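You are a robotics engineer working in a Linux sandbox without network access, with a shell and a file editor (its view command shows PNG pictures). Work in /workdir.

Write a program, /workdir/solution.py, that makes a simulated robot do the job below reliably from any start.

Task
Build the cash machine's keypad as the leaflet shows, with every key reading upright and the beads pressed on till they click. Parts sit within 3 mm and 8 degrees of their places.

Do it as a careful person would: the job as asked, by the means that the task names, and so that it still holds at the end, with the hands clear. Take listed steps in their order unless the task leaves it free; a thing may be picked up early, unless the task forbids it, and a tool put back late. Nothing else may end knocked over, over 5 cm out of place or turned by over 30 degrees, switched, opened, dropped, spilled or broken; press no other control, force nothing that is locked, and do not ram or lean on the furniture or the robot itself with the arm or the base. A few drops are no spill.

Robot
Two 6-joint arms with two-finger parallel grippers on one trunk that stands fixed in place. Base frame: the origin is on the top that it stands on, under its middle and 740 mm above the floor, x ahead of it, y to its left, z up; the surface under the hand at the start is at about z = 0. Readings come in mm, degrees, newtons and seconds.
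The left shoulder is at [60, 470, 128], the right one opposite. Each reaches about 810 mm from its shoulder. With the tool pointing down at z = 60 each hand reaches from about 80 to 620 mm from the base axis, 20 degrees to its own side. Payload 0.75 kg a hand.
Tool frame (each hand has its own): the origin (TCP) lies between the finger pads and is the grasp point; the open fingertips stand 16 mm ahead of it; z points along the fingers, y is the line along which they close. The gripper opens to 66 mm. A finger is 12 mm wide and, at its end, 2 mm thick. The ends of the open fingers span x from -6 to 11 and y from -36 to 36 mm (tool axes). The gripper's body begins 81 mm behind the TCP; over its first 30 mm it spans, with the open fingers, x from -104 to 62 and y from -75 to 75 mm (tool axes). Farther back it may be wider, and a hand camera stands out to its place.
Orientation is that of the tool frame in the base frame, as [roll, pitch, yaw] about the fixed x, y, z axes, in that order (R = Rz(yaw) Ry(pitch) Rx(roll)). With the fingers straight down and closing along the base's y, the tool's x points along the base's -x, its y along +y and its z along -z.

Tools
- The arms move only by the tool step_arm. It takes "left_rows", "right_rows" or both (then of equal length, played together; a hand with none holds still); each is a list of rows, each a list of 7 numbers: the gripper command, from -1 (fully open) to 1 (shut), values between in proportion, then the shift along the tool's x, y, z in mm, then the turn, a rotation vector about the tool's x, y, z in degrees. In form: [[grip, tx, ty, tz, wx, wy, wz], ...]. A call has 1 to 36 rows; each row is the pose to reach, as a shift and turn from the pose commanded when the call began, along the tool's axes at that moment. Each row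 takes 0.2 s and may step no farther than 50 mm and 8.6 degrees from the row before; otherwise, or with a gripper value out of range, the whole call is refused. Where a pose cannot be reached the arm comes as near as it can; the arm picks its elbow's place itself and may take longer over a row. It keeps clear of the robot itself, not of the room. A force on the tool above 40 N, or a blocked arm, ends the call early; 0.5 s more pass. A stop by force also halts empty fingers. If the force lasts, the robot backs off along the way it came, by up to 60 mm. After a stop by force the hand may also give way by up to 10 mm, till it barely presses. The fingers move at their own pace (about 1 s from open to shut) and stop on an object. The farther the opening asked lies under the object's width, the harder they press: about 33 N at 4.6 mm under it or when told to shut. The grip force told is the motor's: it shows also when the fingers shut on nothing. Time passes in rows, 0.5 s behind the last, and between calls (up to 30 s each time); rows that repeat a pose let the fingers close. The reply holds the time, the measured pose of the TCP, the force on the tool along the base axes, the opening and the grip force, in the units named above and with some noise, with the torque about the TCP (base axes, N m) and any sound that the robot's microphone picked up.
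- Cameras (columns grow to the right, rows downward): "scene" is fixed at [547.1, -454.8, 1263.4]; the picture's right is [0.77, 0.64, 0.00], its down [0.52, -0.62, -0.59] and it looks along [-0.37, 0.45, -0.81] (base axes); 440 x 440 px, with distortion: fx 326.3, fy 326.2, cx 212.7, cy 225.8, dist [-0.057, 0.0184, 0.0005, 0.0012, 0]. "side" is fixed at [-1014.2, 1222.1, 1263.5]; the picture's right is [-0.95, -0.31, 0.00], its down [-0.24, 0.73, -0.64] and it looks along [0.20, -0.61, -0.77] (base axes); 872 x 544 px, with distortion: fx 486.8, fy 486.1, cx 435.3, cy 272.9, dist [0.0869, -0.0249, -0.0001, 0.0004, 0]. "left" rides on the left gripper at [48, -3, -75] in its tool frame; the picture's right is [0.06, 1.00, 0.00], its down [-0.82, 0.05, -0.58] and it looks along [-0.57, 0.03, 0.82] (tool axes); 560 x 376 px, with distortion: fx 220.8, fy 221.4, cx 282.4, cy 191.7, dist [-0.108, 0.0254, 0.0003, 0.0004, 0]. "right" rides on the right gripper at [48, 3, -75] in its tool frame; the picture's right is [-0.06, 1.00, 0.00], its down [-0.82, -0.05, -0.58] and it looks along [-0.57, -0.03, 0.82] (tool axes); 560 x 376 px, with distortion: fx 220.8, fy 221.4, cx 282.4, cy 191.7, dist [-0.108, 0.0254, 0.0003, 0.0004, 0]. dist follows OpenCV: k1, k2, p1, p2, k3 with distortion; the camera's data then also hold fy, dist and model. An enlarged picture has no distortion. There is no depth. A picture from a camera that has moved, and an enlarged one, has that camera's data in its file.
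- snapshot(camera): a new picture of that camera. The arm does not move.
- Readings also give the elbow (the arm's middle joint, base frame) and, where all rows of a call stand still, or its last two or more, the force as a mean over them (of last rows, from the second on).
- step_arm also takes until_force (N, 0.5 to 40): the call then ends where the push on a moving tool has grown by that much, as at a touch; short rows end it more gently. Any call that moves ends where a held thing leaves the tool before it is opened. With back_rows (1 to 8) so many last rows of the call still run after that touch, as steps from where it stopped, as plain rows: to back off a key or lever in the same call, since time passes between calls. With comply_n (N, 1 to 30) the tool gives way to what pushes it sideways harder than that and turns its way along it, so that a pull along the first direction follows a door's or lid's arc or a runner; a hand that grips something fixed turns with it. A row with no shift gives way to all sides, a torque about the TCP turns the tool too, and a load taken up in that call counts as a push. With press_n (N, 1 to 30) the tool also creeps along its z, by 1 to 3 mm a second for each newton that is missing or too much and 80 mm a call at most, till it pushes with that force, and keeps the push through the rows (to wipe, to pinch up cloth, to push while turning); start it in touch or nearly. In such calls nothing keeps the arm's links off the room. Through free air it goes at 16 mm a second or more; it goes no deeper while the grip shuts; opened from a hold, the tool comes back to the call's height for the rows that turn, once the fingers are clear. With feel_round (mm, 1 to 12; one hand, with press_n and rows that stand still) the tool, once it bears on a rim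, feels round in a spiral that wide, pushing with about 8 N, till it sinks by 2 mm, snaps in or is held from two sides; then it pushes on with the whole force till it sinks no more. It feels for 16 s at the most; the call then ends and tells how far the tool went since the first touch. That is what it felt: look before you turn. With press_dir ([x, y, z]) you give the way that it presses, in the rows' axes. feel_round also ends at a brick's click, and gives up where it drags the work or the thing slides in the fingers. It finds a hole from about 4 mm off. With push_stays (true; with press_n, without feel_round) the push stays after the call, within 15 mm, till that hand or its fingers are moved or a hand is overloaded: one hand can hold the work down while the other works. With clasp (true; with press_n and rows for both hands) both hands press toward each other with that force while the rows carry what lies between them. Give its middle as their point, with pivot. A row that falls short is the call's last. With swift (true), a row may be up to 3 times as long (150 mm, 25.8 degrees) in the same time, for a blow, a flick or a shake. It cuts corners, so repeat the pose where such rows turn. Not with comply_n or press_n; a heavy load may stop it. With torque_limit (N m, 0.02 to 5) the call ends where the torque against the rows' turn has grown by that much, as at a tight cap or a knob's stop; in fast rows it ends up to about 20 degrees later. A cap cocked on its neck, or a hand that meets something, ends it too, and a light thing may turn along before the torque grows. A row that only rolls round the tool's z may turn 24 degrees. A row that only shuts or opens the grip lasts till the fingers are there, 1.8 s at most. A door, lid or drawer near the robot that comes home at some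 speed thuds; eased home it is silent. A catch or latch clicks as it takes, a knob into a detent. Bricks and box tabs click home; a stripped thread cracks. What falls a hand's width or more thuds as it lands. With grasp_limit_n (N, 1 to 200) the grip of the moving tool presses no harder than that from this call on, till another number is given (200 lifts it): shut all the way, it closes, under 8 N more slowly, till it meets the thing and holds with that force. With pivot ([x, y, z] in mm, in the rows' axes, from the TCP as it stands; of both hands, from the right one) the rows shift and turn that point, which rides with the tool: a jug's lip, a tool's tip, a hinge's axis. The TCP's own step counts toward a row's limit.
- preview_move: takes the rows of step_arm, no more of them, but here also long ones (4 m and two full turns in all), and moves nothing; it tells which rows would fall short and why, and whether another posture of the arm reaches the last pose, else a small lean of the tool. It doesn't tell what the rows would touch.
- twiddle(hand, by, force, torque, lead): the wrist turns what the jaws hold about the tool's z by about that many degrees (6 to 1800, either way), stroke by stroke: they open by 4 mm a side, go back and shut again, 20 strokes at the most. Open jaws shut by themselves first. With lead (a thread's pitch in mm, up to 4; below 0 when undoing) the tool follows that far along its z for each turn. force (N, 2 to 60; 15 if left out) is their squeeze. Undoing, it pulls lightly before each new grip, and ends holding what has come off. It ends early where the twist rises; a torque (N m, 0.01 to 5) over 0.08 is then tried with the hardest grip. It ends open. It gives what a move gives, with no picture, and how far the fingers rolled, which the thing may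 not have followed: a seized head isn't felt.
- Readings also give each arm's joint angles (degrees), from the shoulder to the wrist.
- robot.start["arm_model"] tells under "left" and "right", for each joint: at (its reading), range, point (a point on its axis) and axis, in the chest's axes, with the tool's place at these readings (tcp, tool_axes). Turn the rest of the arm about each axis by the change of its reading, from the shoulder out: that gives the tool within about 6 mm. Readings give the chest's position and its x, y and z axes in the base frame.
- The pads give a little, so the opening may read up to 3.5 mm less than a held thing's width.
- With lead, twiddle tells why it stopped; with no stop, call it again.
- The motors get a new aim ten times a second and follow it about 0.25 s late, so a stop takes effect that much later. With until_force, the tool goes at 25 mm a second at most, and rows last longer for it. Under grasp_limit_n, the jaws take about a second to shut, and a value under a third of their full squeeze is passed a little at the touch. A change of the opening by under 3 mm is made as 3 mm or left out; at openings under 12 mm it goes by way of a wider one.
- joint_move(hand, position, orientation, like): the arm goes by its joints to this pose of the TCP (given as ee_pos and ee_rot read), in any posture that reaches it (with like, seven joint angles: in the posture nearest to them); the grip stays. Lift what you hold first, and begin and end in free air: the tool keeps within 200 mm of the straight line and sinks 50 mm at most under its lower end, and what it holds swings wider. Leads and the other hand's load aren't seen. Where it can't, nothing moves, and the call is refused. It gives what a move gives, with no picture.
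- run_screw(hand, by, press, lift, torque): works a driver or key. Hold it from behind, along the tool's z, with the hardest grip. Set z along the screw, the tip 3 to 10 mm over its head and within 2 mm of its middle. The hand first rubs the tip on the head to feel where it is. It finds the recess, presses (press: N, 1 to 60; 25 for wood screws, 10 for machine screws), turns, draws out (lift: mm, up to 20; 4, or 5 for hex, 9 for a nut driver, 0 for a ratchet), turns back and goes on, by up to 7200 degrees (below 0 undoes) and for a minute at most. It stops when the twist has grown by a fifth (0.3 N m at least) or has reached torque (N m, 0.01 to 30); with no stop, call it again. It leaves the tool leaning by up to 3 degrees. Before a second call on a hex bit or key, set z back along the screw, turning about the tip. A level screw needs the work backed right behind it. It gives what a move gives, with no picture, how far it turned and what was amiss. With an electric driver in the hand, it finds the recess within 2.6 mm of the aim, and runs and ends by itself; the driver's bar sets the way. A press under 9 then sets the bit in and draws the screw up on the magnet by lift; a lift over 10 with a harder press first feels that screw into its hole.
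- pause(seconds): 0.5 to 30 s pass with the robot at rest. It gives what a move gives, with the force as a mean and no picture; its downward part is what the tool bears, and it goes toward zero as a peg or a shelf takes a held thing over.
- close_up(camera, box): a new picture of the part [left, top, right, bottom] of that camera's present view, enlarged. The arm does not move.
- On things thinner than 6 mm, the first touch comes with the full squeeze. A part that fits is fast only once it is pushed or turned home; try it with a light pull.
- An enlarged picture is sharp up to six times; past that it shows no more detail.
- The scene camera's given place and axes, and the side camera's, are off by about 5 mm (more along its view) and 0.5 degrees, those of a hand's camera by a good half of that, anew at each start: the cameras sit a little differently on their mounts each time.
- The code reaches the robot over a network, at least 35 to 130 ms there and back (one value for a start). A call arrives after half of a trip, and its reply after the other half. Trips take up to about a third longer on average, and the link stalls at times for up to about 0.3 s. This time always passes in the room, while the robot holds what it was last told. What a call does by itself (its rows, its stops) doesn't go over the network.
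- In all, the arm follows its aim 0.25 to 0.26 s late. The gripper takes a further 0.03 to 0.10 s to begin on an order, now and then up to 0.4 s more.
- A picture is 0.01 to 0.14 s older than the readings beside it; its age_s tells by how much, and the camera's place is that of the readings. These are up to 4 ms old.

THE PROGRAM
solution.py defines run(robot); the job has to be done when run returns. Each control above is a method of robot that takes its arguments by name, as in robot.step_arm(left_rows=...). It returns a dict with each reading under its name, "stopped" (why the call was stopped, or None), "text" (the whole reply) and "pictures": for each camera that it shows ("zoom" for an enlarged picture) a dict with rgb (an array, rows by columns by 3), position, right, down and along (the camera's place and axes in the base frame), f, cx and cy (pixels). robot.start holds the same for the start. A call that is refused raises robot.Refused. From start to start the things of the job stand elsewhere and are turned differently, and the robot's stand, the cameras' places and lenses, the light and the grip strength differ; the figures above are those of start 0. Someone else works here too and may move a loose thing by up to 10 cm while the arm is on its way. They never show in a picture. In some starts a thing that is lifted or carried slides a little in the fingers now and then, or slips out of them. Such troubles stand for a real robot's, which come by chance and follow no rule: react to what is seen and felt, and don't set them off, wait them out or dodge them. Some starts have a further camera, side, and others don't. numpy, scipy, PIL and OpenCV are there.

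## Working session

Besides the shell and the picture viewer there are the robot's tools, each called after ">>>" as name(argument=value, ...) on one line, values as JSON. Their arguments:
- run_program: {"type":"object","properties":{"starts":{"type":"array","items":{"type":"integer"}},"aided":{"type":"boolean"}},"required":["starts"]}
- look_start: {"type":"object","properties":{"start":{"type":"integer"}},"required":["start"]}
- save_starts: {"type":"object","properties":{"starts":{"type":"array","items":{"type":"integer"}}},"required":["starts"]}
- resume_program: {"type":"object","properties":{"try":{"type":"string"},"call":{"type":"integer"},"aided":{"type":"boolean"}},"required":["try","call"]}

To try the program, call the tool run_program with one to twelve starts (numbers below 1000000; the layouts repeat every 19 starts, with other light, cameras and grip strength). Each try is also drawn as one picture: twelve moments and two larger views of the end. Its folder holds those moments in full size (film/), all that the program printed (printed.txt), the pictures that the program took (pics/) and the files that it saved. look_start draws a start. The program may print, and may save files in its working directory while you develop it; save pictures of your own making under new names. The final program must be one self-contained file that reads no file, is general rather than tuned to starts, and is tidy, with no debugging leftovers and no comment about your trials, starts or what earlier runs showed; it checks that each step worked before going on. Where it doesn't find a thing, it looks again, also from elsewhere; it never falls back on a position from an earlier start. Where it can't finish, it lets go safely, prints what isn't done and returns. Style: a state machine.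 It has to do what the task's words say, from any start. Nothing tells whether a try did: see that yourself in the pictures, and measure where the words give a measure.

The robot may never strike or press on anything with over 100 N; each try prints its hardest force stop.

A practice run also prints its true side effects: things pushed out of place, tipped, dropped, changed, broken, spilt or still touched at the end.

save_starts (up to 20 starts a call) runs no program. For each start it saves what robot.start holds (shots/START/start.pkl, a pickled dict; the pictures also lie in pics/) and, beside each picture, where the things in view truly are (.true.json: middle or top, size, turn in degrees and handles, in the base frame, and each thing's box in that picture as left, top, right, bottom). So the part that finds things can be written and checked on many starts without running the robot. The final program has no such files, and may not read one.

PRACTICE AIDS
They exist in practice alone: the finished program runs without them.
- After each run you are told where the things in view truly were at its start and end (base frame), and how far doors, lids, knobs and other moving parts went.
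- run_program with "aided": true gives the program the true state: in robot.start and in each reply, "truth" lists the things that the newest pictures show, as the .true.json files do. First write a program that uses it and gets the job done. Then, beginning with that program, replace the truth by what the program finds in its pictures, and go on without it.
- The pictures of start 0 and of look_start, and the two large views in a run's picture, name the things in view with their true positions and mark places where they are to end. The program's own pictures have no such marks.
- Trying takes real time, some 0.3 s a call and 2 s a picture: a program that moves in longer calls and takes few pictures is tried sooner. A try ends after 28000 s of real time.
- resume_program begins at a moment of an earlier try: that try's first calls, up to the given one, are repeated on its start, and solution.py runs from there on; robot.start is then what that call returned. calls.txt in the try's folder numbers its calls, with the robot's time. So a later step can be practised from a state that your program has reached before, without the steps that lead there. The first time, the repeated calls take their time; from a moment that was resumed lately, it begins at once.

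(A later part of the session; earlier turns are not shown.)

```bash
cd /workdir; cat src/m_job.py
```

```text
# ---------------------------------------------------------------- carrying a part

class Hold:
    """A part between the fingers, and how it sits there."""

    SLIDES = [(0, 0, 0, 0, 0, 4), (0, 0, 0, 4, 0, 0), (0, 0, 0, -4, 0, 0), (0, 12, 0, 0, 0, 0), (0, -12, 0, 0, 0, 0),
              (0, 0, 0, 0, 0, 8), (0, 0, 0, 0, 0, -4)]

    def __init__(self, hands, part, stance, in_hand):
        self.hands, self.part, self.arm, self.origin = hands, part, stance.arm, stance
        self.exact = part.kind not in ("frame", "stick") and np.abs(stance.frame[2, :3]).max() > 0.99999
        squared = step_to(in_hand @ stance.grasp.tool @ pose(Z * TIP), pose(Z * TIP)) * (0, 1, 0, 1, 0, 1)
        self.in_hand = nudged(pose(Z * TIP), squared) @ pose(-Z * TIP) @ inverse(stance.grasp.tool)

    @property
    def frame(self):
        return self.arm.tool @ self.in_hand

    @property
    def width(self):
        return self.origin.grasp.width

    def tool_for(self, frame):
        return frame @ inverse(self.in_hand)

    def look(self):
        """Measures how the part sits in the fingers; returns the views, a whole and an enlarged one."""
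        kind, axes = self.part.kind, np.kron(np.eye(2), self.arm.tool[:3, :3])
        views = [self.hands.glance(self.arm, self.part.solids(self.frame)), self.arm.picture(self.frame[:3, 3], HALF[kind][0] + 22)]
        used = [view if kind == "frame" else view.masked(None) for view in views_of(kind, views)]
        fit = self._unmoved(used) if self.exact else None
        if fit is None:
            self.exact = False
            spreads = np.diag([1.0, 4, 1.0, 2.5, 0.8, 2.0])
            fit = refit(used, kind, self.frame, axes @ spreads ** 2 @ axes.T, self.SLIDES @ axes.T)
        if fit is None:
            raise Trouble("the %s does not sit in the fingers as it should" % kind)
        self.in_hand = inverse(self.arm.tool) @ fit.pose
        log('   in hand', step_to(self.in_hand @ self.origin.grasp.tool, np.eye(4)))  #dbg
        return views

    def _unmoved(self, views):
        """Fit of a small part that sits as it was taken: its tilt and its distance from the camera, which one
        picture tells badly, are kept. None if it has moved."""
        sight = unit(self.frame[:3, 3] - views[-1].eye)
        closing = self.arm.tool[:3, 1]
        prior = np.eye(6)
        prior[:3, :3] -= 0.97 * np.outer(closing, closing)
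        prior[3:, 3:] -= 0.999 * np.outer(sight, sight)
        fit = refit(views, self.part.kind, self.frame, prior, ())
        return fit if fit and fit.support > 0.75 and norm(step_to(fit.pose, self.frame)[3:]) < 1.2 else None

    def carry(self, frame):
        load = apply(self.in_hand, load_points(self.part.kind))
        self.hands.travel(self.arm, self.tool_for(frame), load, self.hands.bench.terrain(self.part))

    def set_down(self, frame):
        """Brings the part to rest in a pose."""
        self.carry(shifted(frame, 20 * Z))
        with contextlib.suppress(Trouble):
            self.look()
        self.arm.settle(self.tool_for(shifted(frame, 0.5 * Z)), 4.0, 1.0, 3)

    def lift(self):
        """Raises the part straight up and makes sure that it came along."""
        self.arm.slide(shifted(self.arm.tool, 22 * Z), 8)
        self.look()

    def lower(self):
        """Lowers the part onto whatever is under it."""
        gap = self.hands.bench.terrain(self.part).clearance(apply(self.frame, load_points(self.part.kind)), 0)
        self.arm.slide(shifted(self.arm.tool, -max(gap, 0) * Z), 6)


def views_of(kind, views):
    """Of a whole picture and an enlarged one, those that serve to fit a kind of part."""
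    return views if kind in ("frame", "stick") else views[1:]


# ---------------------------------------------------------------- the job

ENTRY = {"switch": RECESS_DEPTH, "stick": RECESS_DEPTH, "frame": PEG_HEIGHT, "bead": PEG_HEIGHT - FRAME_THICKNESS,
         "key": FRAME_THICKNESS, "confirm": FRAME_THICKNESS, "cancel": FRAME_THICKNESS}
ASIDE = [(0, 0), (0, 0), (0, 0), (0.9, 0), (-0.9, 0), (0, 0.9), (0, -0.9), (1, 1), (-1, -1), (1, -1), (-1, 1),
         (1.7, 0), (-1.7, 0), (0, 1.7), (0, -1.7), (0, 0)]


class State(enum.Enum):
    SURVEY, CHOOSE, PICK, STAGE, SEAT, PRESS, CHECK, DIAGNOSE, REVIEW, RECOVER, END = range(11)


class Job:
    """The state machine. Each state's method does one step, checks it, and names the next state."""

    def __init__(self, robot):
        self.bench = Bench()
        self.hands = Hands(robot, self.bench)
        self.scout = Scout(self.hands, self.bench)
        self.attempts = collections.Counter()
        self.failed = []
        self.losses = 0
        self.clicked = set()
        self.step = self.part = self.move = self.stance = self.hold = None

    def run(self, state=State.SURVEY):
        mishaps = (Trouble, self.hands.link.robot.Refused, ValueError, IndexError, cv2.error)
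        while state is not State.END:
            checkpoint(self, state)  #dbg
            try:
                state = getattr(self, state.name.lower())()
            except mishaps as trouble:
                print("Trouble at %s: %s" % (self.step or "the start", trouble))
                log('TROUBLE', trouble if isinstance(trouble, Trouble) else __import__('traceback').format_exc())  #dbg
                state = State.RECOVER if self.allowed("recovery", 30) else State.END
        for action in ([self.hold.lower, self.let_go] if self.hold else []) + [self.hands.rest]:
            with contextlib.suppress(*mishaps):
                action()
        print("Not done: " + ", ".join(self.undone()) if self.undone() else "The keypad is built.")
        log('UNDONE', self.undone())  #dbg

    @property
    def arm(self):
        return self.move.pick.arm

    def allowed(self, what, limit):
        self.attempts[what] += 1
        return self.attempts[what] <= limit

    def unseated(self):
        seated = {part.name for part in self.bench.parts if part.seated}
        return [name for name in ORDER if name not in seated]

    def undone(self):
        silent = [name for name in ORDER if kind_of(name) == "bead" and name not in self.clicked | set(self.unseated())]
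        return self.unseated() + [name + " (no click was heard)" for name in silent]

    def survey(self):
        """Charts the bench and finds the parts that are not known."""
        if not self.allowed(("survey", self.step), 5):
            return State.END
        self.stance = None
        if not self.scout.survey():
            return State.SURVEY
        self.scout.inspect_leads()
        if self.losses or self.attempts["survey", self.step] > 2:
            self.scout.inspect_keypad()
        return State.CHOOSE

    def choose(self):
        """Plans the next move of the first part in the leaflet that is not seated."""
        self.stance = None
        if not self.unseated():
            return State.REVIEW
        self.step = self.unseated()[0]
        if self.scout.missing() and self.allowed(("search", self.losses), 1):
            return State.SURVEY
        if not self.allowed(self.step, 20):
            return State.END
        kind, seat = kind_of(self.step), self.bench.base @ seat_of(self.step)
        loose = [part for part in self.bench.parts if part.kind == kind and not part.seated]
        parts = [part for part in loose if part.name == self.step or kind == "bead"]
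        if not parts:
            parts, seat = [part for part in loose if part.name is None], None
        strays = [part for part in self.bench.parts if self.bench.on_keypad(part)]
        if strays:
            parts, seat = (strays[:1], seat) if strays[0] in parts else (strays[:1], None)
        for caution in (1.0, 0.7, 0.45, 0.2, 0.0):
            plan = functools.partial(Planner, self.hands.arms, self.bench, failed=self.failed, caution=caution)
            moves = [(move, part) for part in parts if (move := plan(part).move(seat))] or self.clearing_moves(plan, parts, seat)
            if moves:
                self.move, self.part = min(moves, key=lambda option: option[0].cost)
                log(' move', self.step, self.arm.side, 'final' if self.move.final else self.move.put.frame[:3, 3], 'cost', self.move.cost, 'lean', self.move.pick.grasp.lean, angle(self.move.pick.tool[:3, 2], -Z), 'gaps', self.move.pick.gap, self.move.put.gap, 'caution', caution)  #dbg
                return State.PICK
        log('NO MOVE', self.step, [part.place for part in parts])  #dbg
        for part in parts:
            self.bench.parts.remove(part)
        return State.SURVEY

    def clearing_moves(self, plan, parts, seat):
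        """A move that takes a neighbour away, where the neighbours are what keeps the hand from a part."""
        for part in parts:
            near = sorted((other for other in self.bench.parts if not other.seated and other.kind != "frame"
                           and 0 < norm(other.place - part.place) < 100), key=lambda other: norm(other.place - part.place))
            needed = next((count for count in range(1, len(near) + 1) if plan(part, gone=near[:count]).move(seat)), 0)
            for other in reversed(near[:needed]):
                if move := plan(other, avoid=part.place).move(None):
                    return [(move, other)]
        return []

    def lose(self, part, place):
        self.losses += 1
        self.scout.relocate(part, place)
        return State.CHOOSE

    def pick(self):
        """Looks at the part once more, takes it and lifts it."""
        arm, part = self.arm, self.part
        stance = self.stance = self.move.pick
        arm.set_opening(stance.opening)
        self.hands.travel(arm, stance.tool @ pose(-Z * STANDOFF))
        views = [self.hands.glance(arm), arm.picture(part.place, HALF[part.kind][0] + 22)]
        fit = refit(views_of(part.kind, views), part.kind, stance.frame, (3, 3, 5, 4, 4, 1.5))
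        if fit is None or part.kind != "frame" and colour_match(views[1], part.kind, fit.pose) < 0.5:
            return self.lose(part, part.place)
        frame = fit.pose
        if part.kind in PEN_INSET and frame[2, 2] > 0.8:
            score, name, upright = read_face(views[1], frame, part.kind)
            log('   read', name, score)  #dbg
            if score > 0.75 and (name != part.name or norm(step_to(upright, frame)) > 1):
                self.bench.parts.remove(part)
                self.scout.add(Part(part.kind, upright, name))
                return State.CHOOSE
        if part.kind != "bead":
            frame = at_rest(views[1:], part.kind, frame, self.bench.levels(part.place))
        change = step_to(frame, stance.frame)
        part.pose = stance.frame = frame
        if (norm(change[3:]) > 5 or norm(change[:3]) > 8) and self.allowed(("replan", part), 2):
            return State.CHOOSE
        self.attempts["replan", part] = 0
        self.close_in(stance)
        in_hand = inverse(arm.tool) @ frame
        arm.set_opening(0)
        log('   shut', arm.opening, stance.grasp.width)  #dbg
        if not -4 < arm.opening - stance.grasp.width < 2:
            arm.set_opening(stance.opening)
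            raise Trouble("the fingers did not close on the %s" % part.kind)
        self.hold = Hold(self.hands, part, stance, in_hand)
        if part.kind == "frame":
            self.bench.suspect(part.solids()[0])
        self.hold.lift()
        self.stance = self.move.put
        return State.SEAT if self.move.final else State.STAGE

    def close_in(self, stance):
        """Brings the open fingers round a part; where they meet something, once more and less wide."""
        arm = stance.arm
        for narrow in (False, True):
            arm.settle(stance.tool @ pose(-Z * 16), 1.5, 3, 2, 10)
            if narrow:
                stance.gap = 2.3
                arm.set_opening(stance.opening)
            arm.settle(stance.tool, 1.0, 1.0, 7)
            miss = step_to(arm.tool @ pose(Z * TIP), stance.tool @ pose(Z * TIP))
            log('   at grasp', miss)  #dbg
            if norm(miss[3:5]) < 3.5 and miss[5] < 3.5:
                return
        raise Trouble("something is in the fingers' way")

    def let_go(self, stance=None):
        """Opens the fingers as far as a stance has room for, and draws them back."""
        hold, self.hold = self.hold, None
        hold.part.pose = hold.frame
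        hold.arm.set_opening((stance or hold.origin).opening)
        self.hands.withdraw()

    def stage(self):
        """Leaves the part on a free spot of the mat, from where another grasp or the other hand can go on."""
        part, frame = self.part, self.move.put.frame
        self.hold.set_down(frame)
        log('   staged', step_to(self.hold.frame, frame))  #dbg
        if self.hold.frame[2, 3] > frame[2, 3] + 7:
            self.bench.suspect(apply(frame, CORNERS * (HALF[part.kind] + 15)))
            raise Trouble("the spot for the %s is not free" % part.kind)
        self.let_go(self.move.put)
        if frame[2, 2] > 0.8:
            part.pose = flat(*part.place[:2], MAT_TOP + HALF[part.kind][2], yaw_of(part.pose))
        if part.kind == "key" and part.name is None:
            self.scout.relocate(part, part.place)
        return State.CHOOSE

    def find_seat(self, views, name, screens):
        """A seat's pose as the views show it, from the edges of the frame or the base that the screens do not hide."""
        if name == "frame":
            return self.bench.base @ seat_of(name)
        fit = self.bench.fit_plate(views, screens, (0.1, 0.1, 0.4, 1.5, 1.5, 0.5), (2.5, 1.5, 0.8, 0.5))
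        plate = fit.pose if fit else self.bench.top_plate()[0]
        if name in RECESSES:
            return plate @ seat_of(name)
        if views[0].registered and fit and fit.support > 0.85 and norm((plate - self.bench.base)[:2, 3]) < 2.5:
            self.bench.part("frame").pose = flat(*plate[:2, 3], BASE_TOP + HALF["frame"][2], yaw_of(plate))
        return (self.bench.base if kind_of(name) == "bead" else plate @ inverse(seat_of("frame"))) @ seat_of(name)

    def line_up(self, offset):
        """Brings the held part to an offset from its seat; returns the seat's pose."""
        hold = self.hold
        for _ in range(3):
            views = hold.look()
            seat = self.find_seat(views, self.step, self.part.solids(hold.frame))
            goal = hold.tool_for(shifted(seat, offset))
            miss = step_to(goal, self.arm.tool)
            log('   miss', miss)  #dbg
            if self.arm.room(goal) < -1:
                raise Trouble("the arm cannot hold the %s level over its seat" % self.part.kind)
            ok = self.arm.settle(goal, 0.45 if self.part.kind in ("switch", "stick", "frame") else 0.6, 2.5, 6)
            log('   settled', ok, step_to(goal, self.arm.tool))  #dbg
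            if norm(miss[:3]) < 1.5 and norm(miss[3:5]) < 3:
                break
        return seat

    def seat(self):
        """Lowers the part into its seat; where it stays on the rim, it is lifted and tried a little aside."""
        arm, hold, kind = self.arm, self.hold, self.part.kind
        hover, push = Z * (ENTRY[kind] + 4), Z * (2.5 if kind in ("switch", "stick", "bead") else -0.3)
        seat = self.bench.base @ seat_of(self.step)
        if self.bench.terrain(self.part).clearance(apply(hold.tool_for(seat), hand_points(hold.width)[0]), 0) < 0.2:
            raise Trouble("the fingers sit too low on the %s" % kind)
        hold.carry(shifted(seat, hover + 5 * Z))
        self.hands.link.clicked, stops = False, []
        for aside in ASIDE:
            seat = self.line_up(hover + (*aside, 0))
            arm.slide(hold.tool_for(shifted(seat, (*aside, 0) - push)), 4, True)
            log('   down', step_to(seat, hold.frame), arm.force)  #dbg
            stops.append(hold.frame[2, 3] - seat[2, 3])
            if stops[-1] < (np.clip(max(stops) - 2.1, 1.0, 2.5) if kind in RECESSES else 0.45 * ENTRY[kind]):
                break
            arm.slide(hold.tool_for(shifted(seat, hover)), 4)
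        else:
            raise Trouble("the %s does not go into its seat" % kind)
        if kind == "bead":
            return State.PRESS
        self.let_go(self.move.put)
        return State.CHECK

    def press(self):
        """Pushes a bead home while it is held, or with the fingertips if it has been left without a click."""
        arm, held = self.arm, self.hold is not None
        if not held:
            axes = self.move.put.tool[:3, :3]
            lowest = np.array([np.clip(-40 * axes[2, 0], -4.5, 4.5), 0, TIP])
            tool = pose(apply(self.bench.base @ seat_of(self.step), Z * (HALF["bead"][2] + 2)) - axes @ lowest, axes)
            self.hands.travel(arm, shifted(tool, 25 * Z))
            arm.set_opening(2 * BORE)
            self.hands.glance(arm)
            arm.settle(shifted(tool, 4 * Z), 0.7, 2.5)
            arm.slide(tool, 4, True)
        arm.push(26 if held else 32)
        if held:
            self.let_go(self.move.put)
        else:
            self.hands.withdraw()
            arm.set_opening(self.move.put.opening)
        return State.CHECK

    def measure(self, part, name):
        """Whether a part lies in a seat, and its pose (None if it is not seen there). It is looked at from where
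        the hand is and, if that leaves doubt, from two more sides."""
        arm, kind, seat = self.hands.busy, part.kind, self.bench.base @ seat_of(name)
        radius, lenient, seen = HALF[kind][0] + 22, self.attempts["misfit", name] > 1, []
        for look in range(3):
            if look:
                toward = turn(Z * 120) @ unit((seen[-1].eye - seat[:3, 3]) * (1, 1, 0)) + 1.7 * Z
                views = self.hands.look_at(seat[:3, 3], radius, toward)
            else:
                views = [self.hands.glance(arm), arm.picture(seat[:3, 3], radius)]
            correction = seat @ inverse(self.find_seat(views, name, part.solids(seat)))
            for view in views_of(kind, views):
                view.camera = correction @ view.camera
                seen.append(view)
            fit = refit(seen, kind, seat, (4, 4, 3, 2, 2, 2.5), sunk=0.0 if kind in ("frame", "bead") else ENTRY[kind] + 5)
            if fit:
                error = step_to(fit.pose, seat)
                log('CHECK', name, look, error)  #dbg
                height = 1.3 if kind in RECESSES and not lenient else 2.6
                if norm(error[:3]) < (7 if lenient or kind == "bead" else 4.5) and norm(error[3:5]) < 2.4 and error[5] < height:
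                    return True, fit.pose
        return False, fit and fit.pose

    def check(self):
        """Makes sure that the part which was just left lies in its seat."""
        part, seat = self.part, self.bench.base @ seat_of(self.step)
        sits, frame = self.measure(part, self.step)
        if part.kind == "bead" and self.hands.link.clicked:
            self.clicked.add(self.step)
        elif not sits:
            self.attempts["misfit", self.step] += 1
            if frame is None:
                return self.lose(part, seat[:3, 3])
            part.pose = frame
            return State.CHOOSE
        elif part.kind == "bead":
            part.pose = seat
            return State.DIAGNOSE
        return self.accept(flat(*frame[:2, 3], seat[2, 3], yaw_of(frame)) if part.kind == "frame" else seat)

    def accept(self, frame):
        self.part.pose, self.part.name, self.part.seated = frame, self.step, True
        return State.CHOOSE

    def diagnose(self):
        """A bead that gave no click is pressed again, unless its narrow end is down: then it has to be turned over."""
        part = self.part
        evidence = self.scout.look_for_top(part.pose, unit((part.place - self.bench.base[:3, 3]) * (1, 1, 0)) + 0.35 * Z)
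        log('   narrow end', evidence)  #dbg
        if evidence > -0.04 and self.allowed(("press", self.move.put), 2):
            return State.PRESS
        if evidence < 0.04 and self.allowed(("turn", self.step), 2):
            part.pose = part.pose @ OVER
            return State.CHOOSE
        return self.accept(part.pose)

    def review(self):
        """Looks at every key once more; one that has been disturbed is seated anew."""
        if not self.allowed("review", 3):
            return State.END
        for name in reversed(KEY_SEATS):
            part = self.bench.part(name)
            if norm((self.hands.busy.tool[:3, 3] - part.place)[:2]) > 45:
                self.hands.look_at(part.place, 35)
            sits, frame = self.measure(part, name)
            if not sits:
                part.seated = False
                if frame is None:
                    return self.lose(part, part.place)
                part.pose = frame
                return State.CHOOSE
        return State.END

    def recover(self):
        """Frees the hand after a step went wrong: a part that is still held goes back, one that fell is looked for."""
        hold, stance, self.stance = self.hold, self.stance, None
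        if hold:
            hold.arm.set_opening(0)
            log('   recover', hold.arm.opening, hold.frame[:3, 3])  #dbg
            if hold.arm.opening < 8:
                place, self.hold = hold.frame[:3, 3], None
                self.hands.withdraw()
                return self.lose(hold.part, place)
            if self.allowed(hold, 1):
                hold.lift()
                hold.set_down(hold.origin.frame)
            elif self.allowed(hold, 3):
                hold.lower()
            self.let_go()
        elif self.hands.busy:
            self.hands.withdraw()
        self.failed += [stance] if stance else []
        return State.SURVEY if self.bench.base is None else State.CHOOSE


def run(robot):
    Job(robot).run()
```

```bash
cd /workdir; cat src/l_scout.py src/g_search.py
```

```text
# ---------------------------------------------------------------- learning what lies where

KIT = {"key": 9, "cancel": 1, "confirm": 1, "switch": 1, "stick": 1, "bead": 3, "frame": 1}
CONVINCING = 0.42


class Scout:
    """Keeps the bench's list of parts true to what the cameras show."""

    def __init__(self, hands, bench):
        self.hands, self.bench = hands, bench
        self.rounds = 0

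    def missing(self):
        return [kind for kind, count in KIT.items() if sum(part.kind == kind for part in self.bench.parts) < count]

    def survey(self):
        """Charts the bench anew; returns whether the mat and the base are known."""
        views = self.hands.survey((0, 45, -45)[self.rounds % 3])
        self.rounds += 1
        self.bench.map_plates([view for view in views if view.registered] or views)
        if self.bench.base is None:
            return False
        self.bench.map_loose_things(views)
        return True

    def inspect_leads(self):
        """Looks closely at each unexplained patch until no part is missing."""
        visited = []
        while set(self.missing()) - {"frame"}:
            leads = [spot for spot, _ in self.bench.leads() if all(norm(spot - other) > 22 for other in visited)]
            if not leads:
                return
            busy = self.hands.busy
            here = busy.tool[:2, 3] if busy else np.zeros(2)
            spot = min(leads, key=lambda spot: norm(spot - here) + 300 * bool(busy and busy.sign * spot[1] < -20))
            visited.append(spot)
            self.identify(np.r_[spot, self.bench.ground(spot) + 10], True)

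    def inspect_keypad(self):
        """Looks all over the base for parts that have fallen on it."""
        for x, y in ((35, -60), (-35, -60), (-35, 0), (35, 0), (35, 60), (-35, 60)):
            if set(self.missing()) - {"frame"}:
                self.identify(apply(self.bench.base, (x, y, 12)))

    def relocate(self, part, place):
        """Forgets where a part was, and looks for it near a place."""
        self.bench.parts = [other for other in self.bench.parts if other is not part]
        if part.kind != "frame":
            self.identify(np.r_[place[:2], self.bench.levels(place)[0] + 10])

    def add(self, part):
        """Enters a part that was seen, in place of what was known of it; returns False for a seated one."""
        for other in self.bench.parts:
            if other.seated and (other.kind == part.kind and norm(other.place - part.place) < 8 or other.name == part.name):
                return False
        self.bench.parts = [other for other in self.bench.parts if other.seated or not (
            part.name and other.name == part.name or other.kind == part.kind and norm(other.place - part.place) < 14)]
        self.bench.parts.append(part)
        self.bench.explain(part)
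        log('  found', part.kind, part.name, part.place, 'yaw', yaw_of(part.pose), 'tilt', angle(part.pose[:3, 2], Z))  #dbg
        return True

    def identify(self, point, charted=False):
        """Looks at a spot from up to three sides and enters the part that lies there; returns whether there is one."""
        log(' identify', point)  #dbg
        wides, closes, toward, levels = [], [], None, self.bench.levels(point)
        for _ in range(3):
            try:
                wide, close = self.hands.look_at(point, 45, toward)
            except Trouble:
                return False
            wides.append(wide)
            closes.append(close)
            keys = keys_in(close, point, 38)
            for key in keys:
                key.pose = at_rest([close], key.kind, key.pose, levels)
            if any([self.add(key) and norm((key.place - point)[:2]) < HALF[key.kind][0] + 8 for key in keys]):
                return True
            show(close)  #dbg
            if charted and all(norm(spot - point[:2]) > 18 for spot, _ in self.bench.leads()):
                return False
            if len(closes) > 1 and (part := self._by_shape(wides, closes, point, levels)):
                self.add(part)
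                return True
            toward = unit(turn(Z * 120 * len(closes)) @ unit((closes[0].eye - point) * (1, 1, 0)) + 1.2 * Z)
        return False

    def _by_shape(self, wides, closes, point, levels):
        options = []
        for kind, pair in itertools.product(set(self.missing()) - {"frame"}, itertools.combinations(range(len(closes)), 2)):
            views = [(wides if kind == "stick" else closes)[index] for index in pair]
            merit, fit = fit_shape(kind, views, point, 45 if kind == "stick" else 20, levels)
            if merit > CONVINCING and all(norm(fit.pose[:3, 3] - part.place) > 15 for part in self.bench.parts):
                options.append((merit, kind, fit.pose, views))
        log('   shapes', [(kind, round(merit, 2)) for merit, kind, _, _ in options])  #dbg
        if not options:
            return None
        _, kind, frame, views = max(options, key=lambda option: option[0])
        show(views[-1], kind, frame)  #dbg
        part = Part(kind, at_rest(views, kind, frame, levels), None if kind in ("key", "bead") else kind)
        if kind in PEN_INSET:
            self._find_face(part, closes)
        if kind == "bead" and abs(part.pose[2, 2]) < 0.7:
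            self._find_top(part, closes)
        return part

    def _find_top(self, part, views):
        """Turns the pose of a bead that lies on its side so that the narrow face is at its top end."""
        evidence = narrow_end(views, part.pose)
        for side in (1, -1):
            if abs(evidence) < 0.1:
                evidence += self.look_for_top(part.pose, side * np.cross(part.pose[:3, 2], Z) + 2 * Z)
        log('   narrow end', evidence)  #dbg
        if evidence < 0:
            part.pose = part.pose @ OVER

    def look_for_top(self, frame, toward):
        """What one more look, from a direction, tells of a bead's narrow end."""
        with contextlib.suppress(Trouble):
            views = self.hands.look_at(frame[:3, 3], 26, unit(toward))[1:]
            if fit := refit(views, "bead", frame, (5, 5, 5, 3, 3, 2)):
                return narrow_end(views, fit.pose)
        return 0.0

    def _find_face(self, part, views):
        """Turns the pose of a key whose face was not read so that its face is at the right end."""
        ends = [part.pose, part.pose @ OVER]

        def facing(view, end):
            return float(unit(view.eye - part.place) @ end[:3, 2])

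        for end in ends:
            if abs(end[2, 2]) < 0.7 and max(facing(view, end) for view in views) < 0.55:
                with contextlib.suppress(Trouble):
                    views = views + [self.hands.look_at(part.place, 35, unit(end[:3, 2] + 0.9 * Z))[1]]
            for view in views:
                if facing(view, end) > 0.35 and (fit := refit([view], part.kind, end, (3, 3, 4, 2, 2, 2))):
                    score, name, frame = read_face(view, fit.pose, part.kind)
                    log('   face', name, score, facing(view, end))  #dbg
                    if score > 0.62:
                        part.pose, part.name = pose(part.place, frame[:3, :3]), name
                        return
        part.pose = min(ends, key=lambda end: max(facing(view, end) for view in views))

# ---------------------------------------------------------------- searching for card that has fallen on card

SLOPES = 8
FACES = [np.eye(3)] * 4 + [turn(way * 90) for way in (X, -X, Y, -Y)] + [turn(X * 180)]


@functools.cache
def creases(kind):
    """Points on the edges of a part, taken as boxes; with each, its edge's direction and the normals of the faces there."""
    boxes = [(0 * Z, HALF[kind], True)] + [(TONGUE_MIDDLE, TONGUE_HALF, True)] * (kind == "stick")
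    if kind == "frame":
        boxes += [(seat, np.r_[HALF[kind_of(name)][:2] + PLAY, 3], False) for name, seat in KEY_SEATS.items()]
    rows = []
    for (middle, half, solid), axis, a, b in itertools.product(boxes, range(3), (-1, 1), (-1, 1)):
        along, first, second = np.roll(np.eye(3), -axis, 0) * [[1], [a], [b]]
        count = round(half[axis] / (9 if kind == "frame" else 4.5))
        if solid or (first + second)[2] > 0:
            rows += [(middle + half * (share * along + first + second), along, *((first, second) if solid else (Z, Z)))
                     for share in (2 * np.arange(count) + 1) / max(count, 1) - 1]
    return np.moveaxis(np.array(rows), 1, 0)


def edge_distances(view, scale):
    """For each slope, how many millimetres each pixel is from an edge of that slope."""
    sigma = max(0.8, 0.35 * scale)
    layers = blur(view.grey[..., None] + 3 * (view.log - view.grey[..., None]), sigma)
    right, down = (cv2.Sobel(layers, -1, *order) * sigma for order in ((1, 0), (0, 1)))
    edges = cv2.Canny((1000 * right).astype(np.int16), (1000 * down).astype(np.int16), 130, 260, L2gradient=True) > 0
    edges &= morph(~view.colours.mat, cv2.MORPH_DILATE, 2) & ~view.hidden
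    normal = np.arctan2(blur(2 * (right * down).sum(-1), sigma), blur((right ** 2 - down ** 2).sum(-1), sigma)) / 2
    return np.array([cv2.distanceTransform((~edges | (np.abs(np.cos(normal - np.pi * k / SLOPES)) > 0.3)).astype(np.uint8),
                                           cv2.DIST_L2, 3) for k in range(SLOPES)]) / scale


def edge_gains(view, distances, scale, tolerance):
    """What an edge of a part wins on each pixel: much by a lone edge of its slope, nothing in a pattern, a loss on the mat."""
    near = np.exp(-0.5 * (distances / tolerance) ** 2)
    gains = near - np.array([blur(layer, 3 * tolerance * scale) for layer in near])
    gains[:, morph(view.colours.mat, cv2.MORPH_ERODE, tolerance * scale)] = -0.5
    gains[:, view.hidden] = 0
    return np.pad(gains, ((0, 0), (1, 1), (1, 1)))


def edge_scores(kind, views, gains, axes, places):
    """The mean gain of a part's visible edges, for many poses."""
    points, along, first, second = creases(kind)
    placed, ways = points @ axes.swapaxes(1, 2) + places[:, None], along @ axes.swapaxes(1, 2)
    total, weight = 0, 0
    for view, gain in zip(views, gains):
        sight = (view.eye - places)[:, None] @ axes - points
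        visible = ((sight * first).sum(-1) > 0) | ((sight * second).sum(-1) > 0)
        uv = view.project(placed)
        run = view.project(placed + ways) - uv
        slope = np.round(np.arctan2(run[..., 1], run[..., 0]) * SLOPES / np.pi).astype(int) % SLOPES
        column, row = np.moveaxis(np.clip(uv + 1.5, 0, np.array(view.shape[::-1]) + 1).astype(int), -1, 0)
        total, weight = total + (gain[slope, row, column] * visible).sum(1), weight + visible.sum(1)
    return total / weight


def fallen_poses(kind, views, terrain, around, reach):
    """Poses on the terrain, within reach of a given one, in which a part's edges match the views; the best first.
    Random poses are tried, then others ever closer round the best of them."""
    random, count = np.random.default_rng(0), 60000
    faces = np.array(FACES[:1] if kind == "frame" else FACES[:6] + FACES[8:] if kind == "stick" else FACES)
    spins = yaw_of(around) + np.where(random.random(count) < 0.6, random.normal(0, 15, count), random.uniform(0, 360, count))
    tilts = random.normal(0, 8 if kind == "frame" else 17, (count, 3)) * (1, 1, 0) * (random.random((count, 1)) < 0.7)
    axes = (Rotation.from_rotvec(tilts, degrees=True) * Rotation.from_rotvec(spins[:, None] * Z, degrees=True)).as_matrix()
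    axes = axes @ faces[random.integers(len(faces), size=count)]
    places = around[:3, 3] + random.normal(0, reach / 2, (count, 3)) * (1, 1, 0)
    scales = [view.scale(around[:3, 3]) for view in views]
    distances = [edge_distances(view, scale) for view, scale in zip(views, scales)]
    size = norm(creases(kind)[0].std(0))
    for tolerance in (4.0, 3.5, 3.0, 2.5, 2.0, 1.6, 1.3, 1.0):
        gains = [edge_gains(*arguments, tolerance) for arguments in zip(views, distances, scales)]
        scores = []
        for first in range(0, len(axes), 4000):
            some = np.s_[first:first + 4000]
            gap = terrain.clearance(creases(kind)[0] @ axes[some].swapaxes(1, 2) + places[some, None], 0)
            places[some, 2] -= gap if len(axes) == count else gap - gap.clip(-4, PEG_HEIGHT)
            scores += list(edge_scores(kind, views, gains, axes[some], places[some]))
        order = np.argsort(scores)[::-1]
        cells = np.round(np.c_[places, size * axes[:, :, 0], size * axes[:, :, 2]][order] / (3 * tolerance))
        best = order[np.sort(np.unique(cells, axis=0, return_index=True)[1])[:int(150 * tolerance)]]
        found = [(scores[index], pose(places[index], axes[index])) for index in best]
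        steps = random.normal(0, 0.7 * tolerance, (len(best), 24, 6)) * random.random((len(best), 24, 1)) * 1.5
        steps[:, 0] = 0
        axes = Rotation.from_rotvec(steps[..., :3].reshape(-1, 3) / size).as_matrix() @ axes[best].repeat(24, 0)
        places = places[best].repeat(24, 0) + steps[..., 3:].reshape(-1, 3)
    return found
```

```bash
cd /workdir; cat src/f_parts.py src/g_find.py
```

```text
# ---------------------------------------------------------------- the kit (as drawn in the leaflet)

HALF = {"key": (13, 13, 10.5), "cancel": (20, 15, 10.5), "confirm": (26, 15, 10.5), "switch": (10, 10, 6),
        "stick": (15, 9, 7.5), "bead": (8.5, 8.5, 7.5), "frame": (76, 102, 3)}
HALF = {kind: np.array(half, float) for kind, half in HALF.items()}
CORNERS = np.array(list(itertools.product((-1, 1), repeat=3)), float)
TONGUE_MIDDLE, TONGUE_HALF = np.array([-33.5, 0, 8.5]), np.array([48.5, 9, 1])
BASE_TOP = 32.0
FRAME_RACK, FRAME_THICKNESS = 20.0, 6.0
POCKET_MIDDLE, POCKET_HALF = np.array([0, -55.0, 0]), np.array([57.8, 26.9])
POCKET_DEPTH, RECESS_DEPTH = 15.0, 3.0
PEGS = np.array([(62.0, 91, 0), (-62, 91, 0), (0, -92, 0)])
PEG_HEIGHT = 17.0
PLAY = 0.6
KEY_PITCH = 38.0
KEY_SEATS = {str(n + 1): np.array([KEY_PITCH * (1 - n // 3), 66 - KEY_PITCH * (n % 3), 0]) for n in range(9)}
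KEY_SEATS.update(confirm=np.array([-25.0, -56, 0]), cancel=np.array([31.0, -56, 0]))
RECESSES = {"switch": np.array([-32.0, -56, -POCKET_DEPTH]), "stick": np.array([32.0, -56, -POCKET_DEPTH])}
ORDER = ["switch", "stick", "frame", "bead 1", "bead 2", "bead 3", *KEY_SEATS]


def kind_of(name):
    return "key" if name.isdigit() else name.split()[0]


def seat_of(name):
    """Pose of a seated part in the base's frame."""
    kind = kind_of(name)
    if kind == "bead":
        floor = PEGS[int(name[-1]) - 1] + Z * FRAME_THICKNESS
    elif name in RECESSES:
        floor = RECESSES[name] - Z * RECESS_DEPTH
    else:
        floor = KEY_SEATS.get(name, 0 * Z)
    return pose(floor + Z * HALF[kind][2])


def ring(radius, height, count=12):
    return circle(Z * height, radius, LINE, count).points


def rounded(half, radius, height):
    """A level rectangle with rounded corners."""
    return np.array([(*(corner[:2] * (half[:2] - radius + radius * np.array([math.cos(t), math.sin(t)]))), height)
                     for corner in CORNERS[::2] for t in np.radians([0, 45, 90])])


def block(half, radius, chamfer, rise):
    """A block with rounded corners whose lower edges are taken off."""
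    return np.concatenate([rounded(half, radius, half[2]), rounded(half, radius, rise - half[2]),
                           rounded(half - chamfer, max(radius - chamfer, 0.1), -half[2])])


SOLIDS = {kind: [block(HALF[kind], 3.0, 0.8, 2.5)] for kind in ("key", "cancel", "confirm")}
SOLIDS["frame"] = [block(HALF["frame"], 3.0, 0.0, 1.0)]
SOLIDS["switch"] = [block(HALF["switch"], 0.8, 0.7, 0.8), np.r_[ring(6, 6), ring(6, 9)]]
SOLIDS["stick"] = [CORNERS * HALF["stick"], TONGUE_MIDDLE + np.concatenate(
    [rounded(TONGUE_HALF, radius, height)[part] for radius, part in ((8.9, np.s_[:6]), (0.1, np.s_[6:])) for height in (-1, 1)])]
SOLIDS["bead"] = [np.concatenate([ring(r, z, 24) for r, z in ((5.55, 7.5), (8.45, 4.5), (8.45, -5.4), (6.9, -7.5))])]
BASE_SOLID = CORNERS * (76, 102, 12) - Z * 12
OVER = pose(axes=turn(X * 180))


@dataclass(eq=False)
class Part:
    """A piece of the kit. Its pose is that of the middle of its block, with z up and x ahead when it is seated."""
    kind: str
    pose: np.ndarray
    name: str = None
    seated: bool = False

    @property
    def place(self):
        return self.pose[:3, 3]

    def solids(self, frame=None):
        return [apply(self.pose if frame is None else frame, solid) for solid in SOLIDS[self.kind]]


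def base_edges(view=None, frame=None):
    return rectangle(0 * Z, (76, 102), FALL, 10, 3) + rectangle(POCKET_MIDDLE, POCKET_HALF, RISE, 3)


@functools.cache
def frame_marks():
    edges = rectangle(3 * Z, HALF["frame"][:2], FALL, 10, 3)
    for name, seat in KEY_SEATS.items():
        edges += rectangle(seat + 3 * Z, HALF[kind_of(name)][:2] + PLAY, RISE, 4, 3)
        if name.isdigit():
            edges += rectangle(seat + 3 * Z, (15, 15), LINE, 4, 3)
    return edges


def frame_edges(view=None, frame=None):
    return frame_marks()

# ---------------------------------------------------------------- finding parts in pictures

PEN_INSET = {"key": 1.75, "cancel": 1.4, "confirm": 1.4}
PLATE_HALF, PLATE_TOP = 9.1, 6.5
BORE = 3.2
SIDE_STEPS = np.array([np.r_[0, 0, 0, 4 * way] for way in (X, -X, Y, -Y)])
PATCH = 11.5 - np.stack(np.meshgrid(np.arange(24), np.arange(24), indexing="ij"), -1)
PATCH_CELL = {"key": (0.8, 0.8), "cancel": (0.5, 1.0), "confirm": (0.5, 1.0)}
# The writing on the keys, as 24 rows of 24 bits.
GLYPHS = {
    "1": "0000000000400000e00001e00007e0000ee0001cc00038c00070c00000c00000c00001c0"
         "000180000180000180000180000300000300000300000300000200000000000000000000",
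    "2": "000f80001fe00018f00000300000380000380000300000700000700001e00003c0000f80"
         "001e0000780000f00001c00003f80001ffc0001fe0000000000000000000000000000000",
    "3": "000000000e00003fe0003ff00000700000700000700000700000f00007e0000fc00003c0"
         "0000e000006000006000806001c0e000e0c000f380007f80003e00000000000000000000",
    "4": "00c00000c00001c00001c00001c00001c00001c70001870001870001830001c30001ff00"
         "00ff00007f00000300000300000300000300000300000300000000000000000000000000",
    "5": "00000000ffc000ffc001c3c001c00001c00001c00000f80000fe00000f800003800001c0"
         "0000c00000c00001c00001c001c18001ff8000ff00003e00000000000000000000000000",
    "6": "000180000300000600000e00000c00001800003800003000007000007f0000ff8000e180"
         "00c0c000c0c000c1c000e180007f80007f00001c00000000000000000000019f8001f000",
    "7": "000000000000007000007c00000f00000380000180000180001f00000fe0000360000300"
         "000300000600000600000600000600000600000600000400000000000000000000000000",
    "8": "003e0000ff8000c18000c0c000c0c000e180007380003f00001e00007e0000e70000c380"
         "01818001818001018001818001c38000ff00003c00000000000000000000000000000000",
    "9": "000000003f00007f8000e18000c18000c18000c18000c300006300007f00003f00000300"
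         "00030000030000018000038000038000018000038000010000000000000001ff8001f900",
    "cancel": "00000000000000000000000000000000000438000478000440000440000443b9b443bbf4"
              "42aa5442aa7442aa6442aa447baabe73abb2208100000000000000000000000000000000",
    "confirm": "00000000000000000000000000000000000000040030060070020040000042ef5647effe"
               "45e3aa45022a45062a45062a77062a220208000000000000000000000000000000000000",
}


def outline(view, frame, solids, spacing=1.5):
    """Edges of the silhouette that a body of convex solids shows to a view."""
    hulls, rims = [], []
    for solid in solids:
        uv = view.project(apply(frame, solid)).astype(np.float32)
        order = cv2.convexHull(uv, returnPoints=False).ravel()
        corners = solid[np.r_[order, order[0]]]
        sides = np.diff(corners, axis=0)
        marks = np.r_[0, np.cumsum(np.linalg.norm(sides, axis=1))]
        ticks = np.arange(spacing / 2, marks[-1], spacing)
        side = np.searchsorted(marks, ticks) - 1
        points = corners[side] + unit(sides[side]) * (ticks - marks[side])[:, None]
        hulls.append(uv[order])
        rims.append(Edges(points, unit(points - solid.mean(0)), unit(sides[side]), np.full(len(ticks), STEP)))
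    if len(solids) == 1:
        return rims[0]
    outer = [[cv2.pointPolygonTest(hull, point, True) < -0.3 for point in view.project(apply(frame, rim.points)).tolist()]
             for rim, hull in zip(rims, hulls[::-1])]
    return rims[0][np.array(outer[0])] + rims[1][np.array(outer[1])]


def part_edges(kind, sunk=0.0):
    """The function that gives the edges which a view shows of a kind of part, whose foot may be sunk in a hole."""
    half = HALF[kind]
    if kind == "switch":
        marks = circle(9 * Z, 6, STEP) + rectangle(PLATE_TOP * Z, (PLATE_HALF,) * 2, FALL, 1, 1.5)
    elif kind == "stick":
        marks = rectangle(TONGUE_MIDDLE + Z, TONGUE_HALF[:2], STEP, 8, 3)
    elif kind in PEN_INSET:
        marks = rectangle(half[2] * Z, half[:2] - PEN_INSET[kind], LINE, 2.5, 1.5)

    def visible(view, frame):
        sight = unit(apply(inverse(frame), view.eye))
        edges = outline(view, frame, SOLIDS[kind])
        edges = edges[edges.points[:, 2] > sunk - half[2] - 0.01]
        if kind == "bead":
            return edges + circle(math.copysign(half[2], sight[2]) * Z, BORE, RISE)
        return edges + marks if sight[2] > 0.3 else edges

    return frame_edges if kind == "frame" else visible


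def quadrangles(view, point, radius):
    """Corners of the smooth four-sided patches that a view shows near a point."""
    scale, middle = view.scale(point), view.project(point)
    sigma = max(1.0, 0.2 * scale)
    smooth = blur(view.log, sigma)
    slope = np.hypot(cv2.Sobel(smooth, -1, 1, 0), cv2.Sobel(smooth, -1, 0, 1)).max(-1) * sigma / 3.2
    found = []
    for threshold in (0.05, 0.09, 0.16, 0.28):
        count, labels, stats, centres = cv2.connectedComponentsWithStats((slope < threshold).astype(np.uint8), connectivity=4)
        for label in range(1, count):
            if not 60 < stats[label, 4] / scale ** 2 < 2200 or norm(centres[label] - middle) > radius * scale:
                continue
            rim = cv2.findContours((labels == label).astype(np.uint8), cv2.RETR_EXTERNAL, cv2.CHAIN_APPROX_NONE)[0][0]
            corners = four_corners(rim)
            if corners is not None and all(np.abs(corners.mean(0) - other.mean(0)).max() > scale or abs(
                    cv2.contourArea(corners) / cv2.contourArea(other) - 1) > 0.12 for other in found):
                found.append(corners)
    return found


def four_corners(contour):
    """Corners of a contour that is a quadrangle with rounded corners, counterclockwise in the picture."""
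    hull = cv2.convexHull(contour, clockwise=True)[:, 0].astype(np.float32)
    area = cv2.contourArea(hull)
    if len(hull) < 4 or cv2.contourArea(contour) < 0.6 * area:
        return None
    first, second = np.unravel_index(np.linalg.norm(hull[:, None] - hull, axis=-1).argmax(), (len(hull),) * 2)
    aside = (hull - hull[first]) @ ((hull[second] - hull[first])[::-1] * (1, -1))
    tips = sorted({first, second, aside.argmax(), aside.argmin()})
    if len(tips) < 4:
        return None
    lines = []
    for start, end in zip(tips, tips[1:] + [tips[0] + len(hull)]):
        chain = hull[np.arange(start, end + 1) % len(hull)]
        marks = np.r_[0, np.cumsum(np.linalg.norm(np.diff(chain, axis=0), axis=1))]
        ends = [[np.interp(share * marks[-1], marks, values) for values in chain.T] + [1] for share in (0.22, 0.78)]
        lines.append(np.cross(*ends))
    corners = np.cross(lines, np.roll(lines, 1, 0))
    if np.abs(corners[:, 2]).min() < 1e-6:
        return None
    corners = (corners[:, :2] / corners[:, 2:]).astype(np.float32)
    return corners if cv2.isContourConvex(corners) and 0.97 < cv2.contourArea(corners) / area < 1.13 else None


def face_poses(view, corners, half):
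    """Poses of a level rectangle, seen from above, that has these corners in a view."""
    rays = np.ascontiguousarray(view.rays(corners)[:, :2])
    model = np.array([(1, 1, 0), (-1, 1, 0), (-1, -1, 0), (1, -1, 0)], float) * (*half, 0)
    for start in range(1 if half[0] == half[1] else 2):
        _, turns, places, errors = cv2.solvePnPGeneric(model, np.roll(rays, start, 0), np.eye(3), None, flags=cv2.SOLVEPNP_IPPE)
        for vector, place, error in zip(turns, places, errors.ravel()):
            if error * place[2, 0] < min(0.6, 0.12 + 2.5 * errors.min() * place[2, 0]):
                yield view.camera @ pose(place.ravel(), cv2.Rodrigues(vector)[0])


def face_patch(view, frame, kind):
    """The middle of a key's face, straightened, as the share of light that ink takes away."""
    points = apply(frame, np.dstack([PATCH * PATCH_CELL[kind], np.full(PATCH.shape[:2], HALF[kind][2])]))
    patch = lookup(blur(view.grey, max(0.5, 0.25 * view.scale(frame[:3, 3]))), view.project(points))
    return cv2.morphologyEx(patch, cv2.MORPH_BLACKHAT, disc(3))


def glyph(name):
    bits = np.unpackbits(np.frombuffer(bytes.fromhex(GLYPHS[name]), np.uint8))
    return bits.reshape(PATCH.shape[:2]).astype(np.float32)


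def read_face(view, frame, kind):
    """How well the writing on a face matches a key's, that key's name, and its pose with the writing upright."""
    patch = cv2.copyMakeBorder(blur(face_patch(view, frame, kind), 0.6), 1, 1, 1, 1, cv2.BORDER_CONSTANT)
    readings = [(float(cv2.matchTemplate(np.rot90(patch, -quarters).copy(), blur(glyph(name), 0.7), cv2.TM_CCOEFF_NORMED).max()),
                 name, quarters)
                for name in GLYPHS if kind_of(name) == kind for quarters in range(0, 4, 1 if kind == "key" else 2)]
    score, name, quarters = max(readings)
    return score, name, frame @ flat(0, 0, 0, 90 * quarters)


def keys_in(view, point, radius):
    """The keys near a point whose faces a view shows, the clearest first."""
    found = []
    for corners in quadrangles(view, point, radius):
        for kind, inset in PEN_INSET.items():
            for face in face_poses(view, corners, HALF[kind][:2] - inset - 0.7):
                frame = face @ pose(-Z * HALF[kind][2])
                if abs(frame[2, 3] - point[2]) < 25:
                    fit = fit_edges([view], frame, part_edges(kind), (8, 8, 8, 5, 5, 5), (1.2, 0.8, 0.5))
                    score, name, frame = read_face(view, fit.pose, kind)
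                    if fit.support > 0.55 and score > (0.75 if kind == "key" else 0.6):
                        found.append((score + fit.support, Part(kind, frame, name)))
    keys = []
    for _, key in sorted(found, key=lambda entry: -entry[0]):
        if all(norm(key.place - other.place) > 18 for other in keys):
            keys.append(key)
    return keys


def resting_axes(kind):
    """Attitudes in which a part may lie on the bench."""
    def spun(axes, period, step=15):
        return [turn(Z * yaw) @ axes for yaw in range(0, period, step)]

    if kind == "bead":
        return [np.eye(3)] + spun(turn(X * 90), 180, 30)
    if kind == "switch":
        leaning = [turn(way * 24) @ axes for way in (X, -X, Y, -Y) for axes in spun(np.eye(3), 90)]
        return spun(np.eye(3), 90) + spun(turn(X * 90), 360) + leaning
    if kind == "stick":
        return [axes for tilt in (0 * X, 15 * Y, -13 * Y, 90 * X, -90 * X) for axes in spun(turn(tilt), 360, 8)]
    lying = spun(turn(X * 90), 180, 12)
    return lying + (spun(np.eye(3), 90) if kind == "key" else spun(turn(Y * 90), 180, 12) + spun(np.eye(3), 180))


WARM, RED, BLACK, PLAIN = range(4)


def painted(kind, frame, eye):
    """Convex pieces of a part with their colours, those at the back first."""
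    sight = apply(inverse(frame), eye)
    if kind == "switch":
        body, button = (SOLIDS[kind][0], BLACK), (SOLIDS[kind][1], RED)
        plate = CORNERS * (PLATE_HALF, PLATE_HALF, 0) + PLATE_TOP * Z, PLAIN
        return [body, plate, button] if sight[2] > 6 else [button, body]
    return [(solid, RED if kind == "bead" else WARM) for solid in SOLIDS[kind]]


def paints(view, point):
    """Masks of card, red and dark in a view, as they show near a point."""
    colours = view.colours
    card = morph(colours.warm & ~colours.red | colours.lime, cv2.MORPH_CLOSE, 1.2 * view.scale(point))
    around = view.cover(point + CORNERS * (40, 40, 0)) & ~view.hidden
    usual = np.percentile(colours.light[around], 65) if around.any() else 0
    dark = (colours.light < usual * np.where(colours.mat, 0.38, 0.68)) & ~card & ~colours.red
    return np.dstack([card, colours.red, dark]).astype(np.float32)


def colour_match(view, kind, frame):
    """The share of a part's silhouette that has the colours it should have."""
    masks, labels = paints(view, frame[:3, 3]), np.full(view.shape, PLAIN)
    for solid, colour in painted(kind, frame, view.eye):
        labels[view.cover(apply(frame, solid))] = colour
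    shares = [masks[shown, colour].mean() for colour in (WARM, RED, BLACK)
              if (shown := (labels == colour) & ~view.hidden).sum() > 20]
    return float(max(shares, default=0.0))


def shape_guesses(kind, views, point, reach, grounds):
    """Resting poses near a point, with how well their silhouettes match the views' colours; the best first."""
    cell, half = (1.5, 48) if kind == "stick" else (1.0, 26 + int(HALF[kind][0]))
    cells = int(reach / cell)
    ticks = np.arange(-half - cells, half + cells + 1) * cell
    level = point + np.dstack([*np.meshgrid(ticks, ticks, indexing="ij"), np.zeros((len(ticks),) * 2)])
    maps = [np.where(view.free(uv)[..., None], lookup(paints(view, point), uv), np.float32(0.3))
            for view in views for uv in [view.project(level)]]
    middle = np.concatenate(SOLIDS[kind]).mean(0)
    guesses = []
    for axes, ground in itertools.product(resting_axes(kind), grounds):
        lowest = (np.concatenate(SOLIDS[kind]) @ axes[2]).min()
        frame = pose((*(point - axes @ middle)[:2], ground - lowest), axes)
        score = np.zeros((2 * cells + 1,) * 2)
        for view, masks in zip(views, maps):
            labels = np.full((2 * half + 1,) * 2, 255, np.uint8)
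            for solid, colour in painted(kind, frame, view.eye):
                rays = apply(frame, solid) - view.eye
                spots = (view.eye + rays * (point[2] - view.eye[2]) / rays[:, 2:] - point)[:, 1::-1] / cell + half
                cv2.fillConvexPoly(labels, cv2.convexHull(np.round(8 * spots).astype(np.int32)), colour, shift=3)
            band = morph(labels < 255, cv2.MORPH_DILATE, 3) & (labels == 255) | (labels == PLAIN)
            shown = [colour for colour in (WARM, RED, BLACK) if (labels == colour).any()]
            for colour in shown:
                pattern = (labels == colour) / (labels == colour).sum() - band / band.sum()
                score += cv2.matchTemplate(masks[..., colour], pattern.astype(np.float32), cv2.TM_CCORR) / len(shown)
        best = np.unravel_index(np.argmax(score), score.shape)
        guesses.append((float(score.max()) / len(views), shifted(frame, (*(np.array(best) - cells) * cell, 0))))
    return sorted(guesses, key=lambda guess: -guess[0])


def fit_shape(kind, views, point, reach, grounds):
    """The best fit of a kind of part to the views near a point, and how convincing it is, from 0 to 1."""
    options = []
    for score, frame in shape_guesses(kind, views, point, reach, grounds)[:12]:
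        if score > 0.4:
            fit = fit_edges(views, frame, part_edges(kind), (6, 6, 8, 3, 3, 1.5), (2.5, 1.5, 1.0, 0.6))
            options.append((score * fit.support, fit))
    return max(options, key=lambda option: option[0], default=(0.0, None))


def refit(views, kind, frame, prior, starts=SIDE_STEPS, sunk=0.0):
    """Fit of a part that should be close to a pose, tried from several starts, or None if the views do not show it."""
    best = best_fit(views, frame, part_edges(kind, sunk), prior, (3, 2, 1.2, 0.8, 0.5), starts, 0.85)
    log('   refit', kind, best.support, best.seen, colour_match(views[-1], kind, best.pose), step_to(best.pose, frame))  #dbg
    show(views[-1], kind, best.pose)  #dbg
    return best if best.support > 0.55 and best.seen > 0.3 else None


def at_rest(views, kind, frame, levels):
    """A fitted pose, made exactly level and set on its ground if it nearly is so."""
    if kind == "bead":
        side = unit(np.cross(Z, frame[:3, 2]) + 1e-6 * Y)
        frame = pose(frame[:3, 3], np.c_[np.cross(side, frame[:3, 2]), side, frame[:3, 2]])
    up = frame[:3, np.abs(frame[2, :3]).argmax()]
    up = up * np.sign(up[2])
    if angle(up, Z) > (12 if kind == "bead" else 6):
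        return frame
    level = pose(frame[:3, 3], turn(unit(np.cross(up, Z)) * angle(up, Z)) @ frame[:3, :3])
    lowest = apply(level, np.concatenate(SOLIDS[kind]))[:, 2].min()
    drop = min((ground - lowest for ground in levels), key=abs)
    if abs(drop) > 3:
        return frame
    sight = frame[:3, 3] - views[-1].eye
    level = shifted(level, sight * drop / sight[2])
    return fit_edges(views, level, part_edges(kind), (0.02, 0.02, 3, 2, 2, 0.02), (1.0, 0.6)).pose


def narrow_end(views, frame):
    """How clearly the views from a bead's side show its narrow face at the top end of a pose (below 0: at the other end)."""
    def misfit(view, end):
        edges_of = part_edges("bead")
        end = fit_edges([view], end, edges_of, (6, 6, 8, 2, 2, 2), (1.2, 0.8, 0.5)).pose
        _, miss, found, in_sight = find_edges(view, end, edges_of(view, end), 0.8)
        return math.sqrt(np.where(found & in_sight, np.minimum(miss ** 2, 0.16), 0.16).mean())

    return sum(misfit(view, frame @ OVER) - misfit(view, frame) for view in views
               if abs(unit(view.eye - frame[:3, 3]) @ frame[:3, 2]) < 0.55)
```

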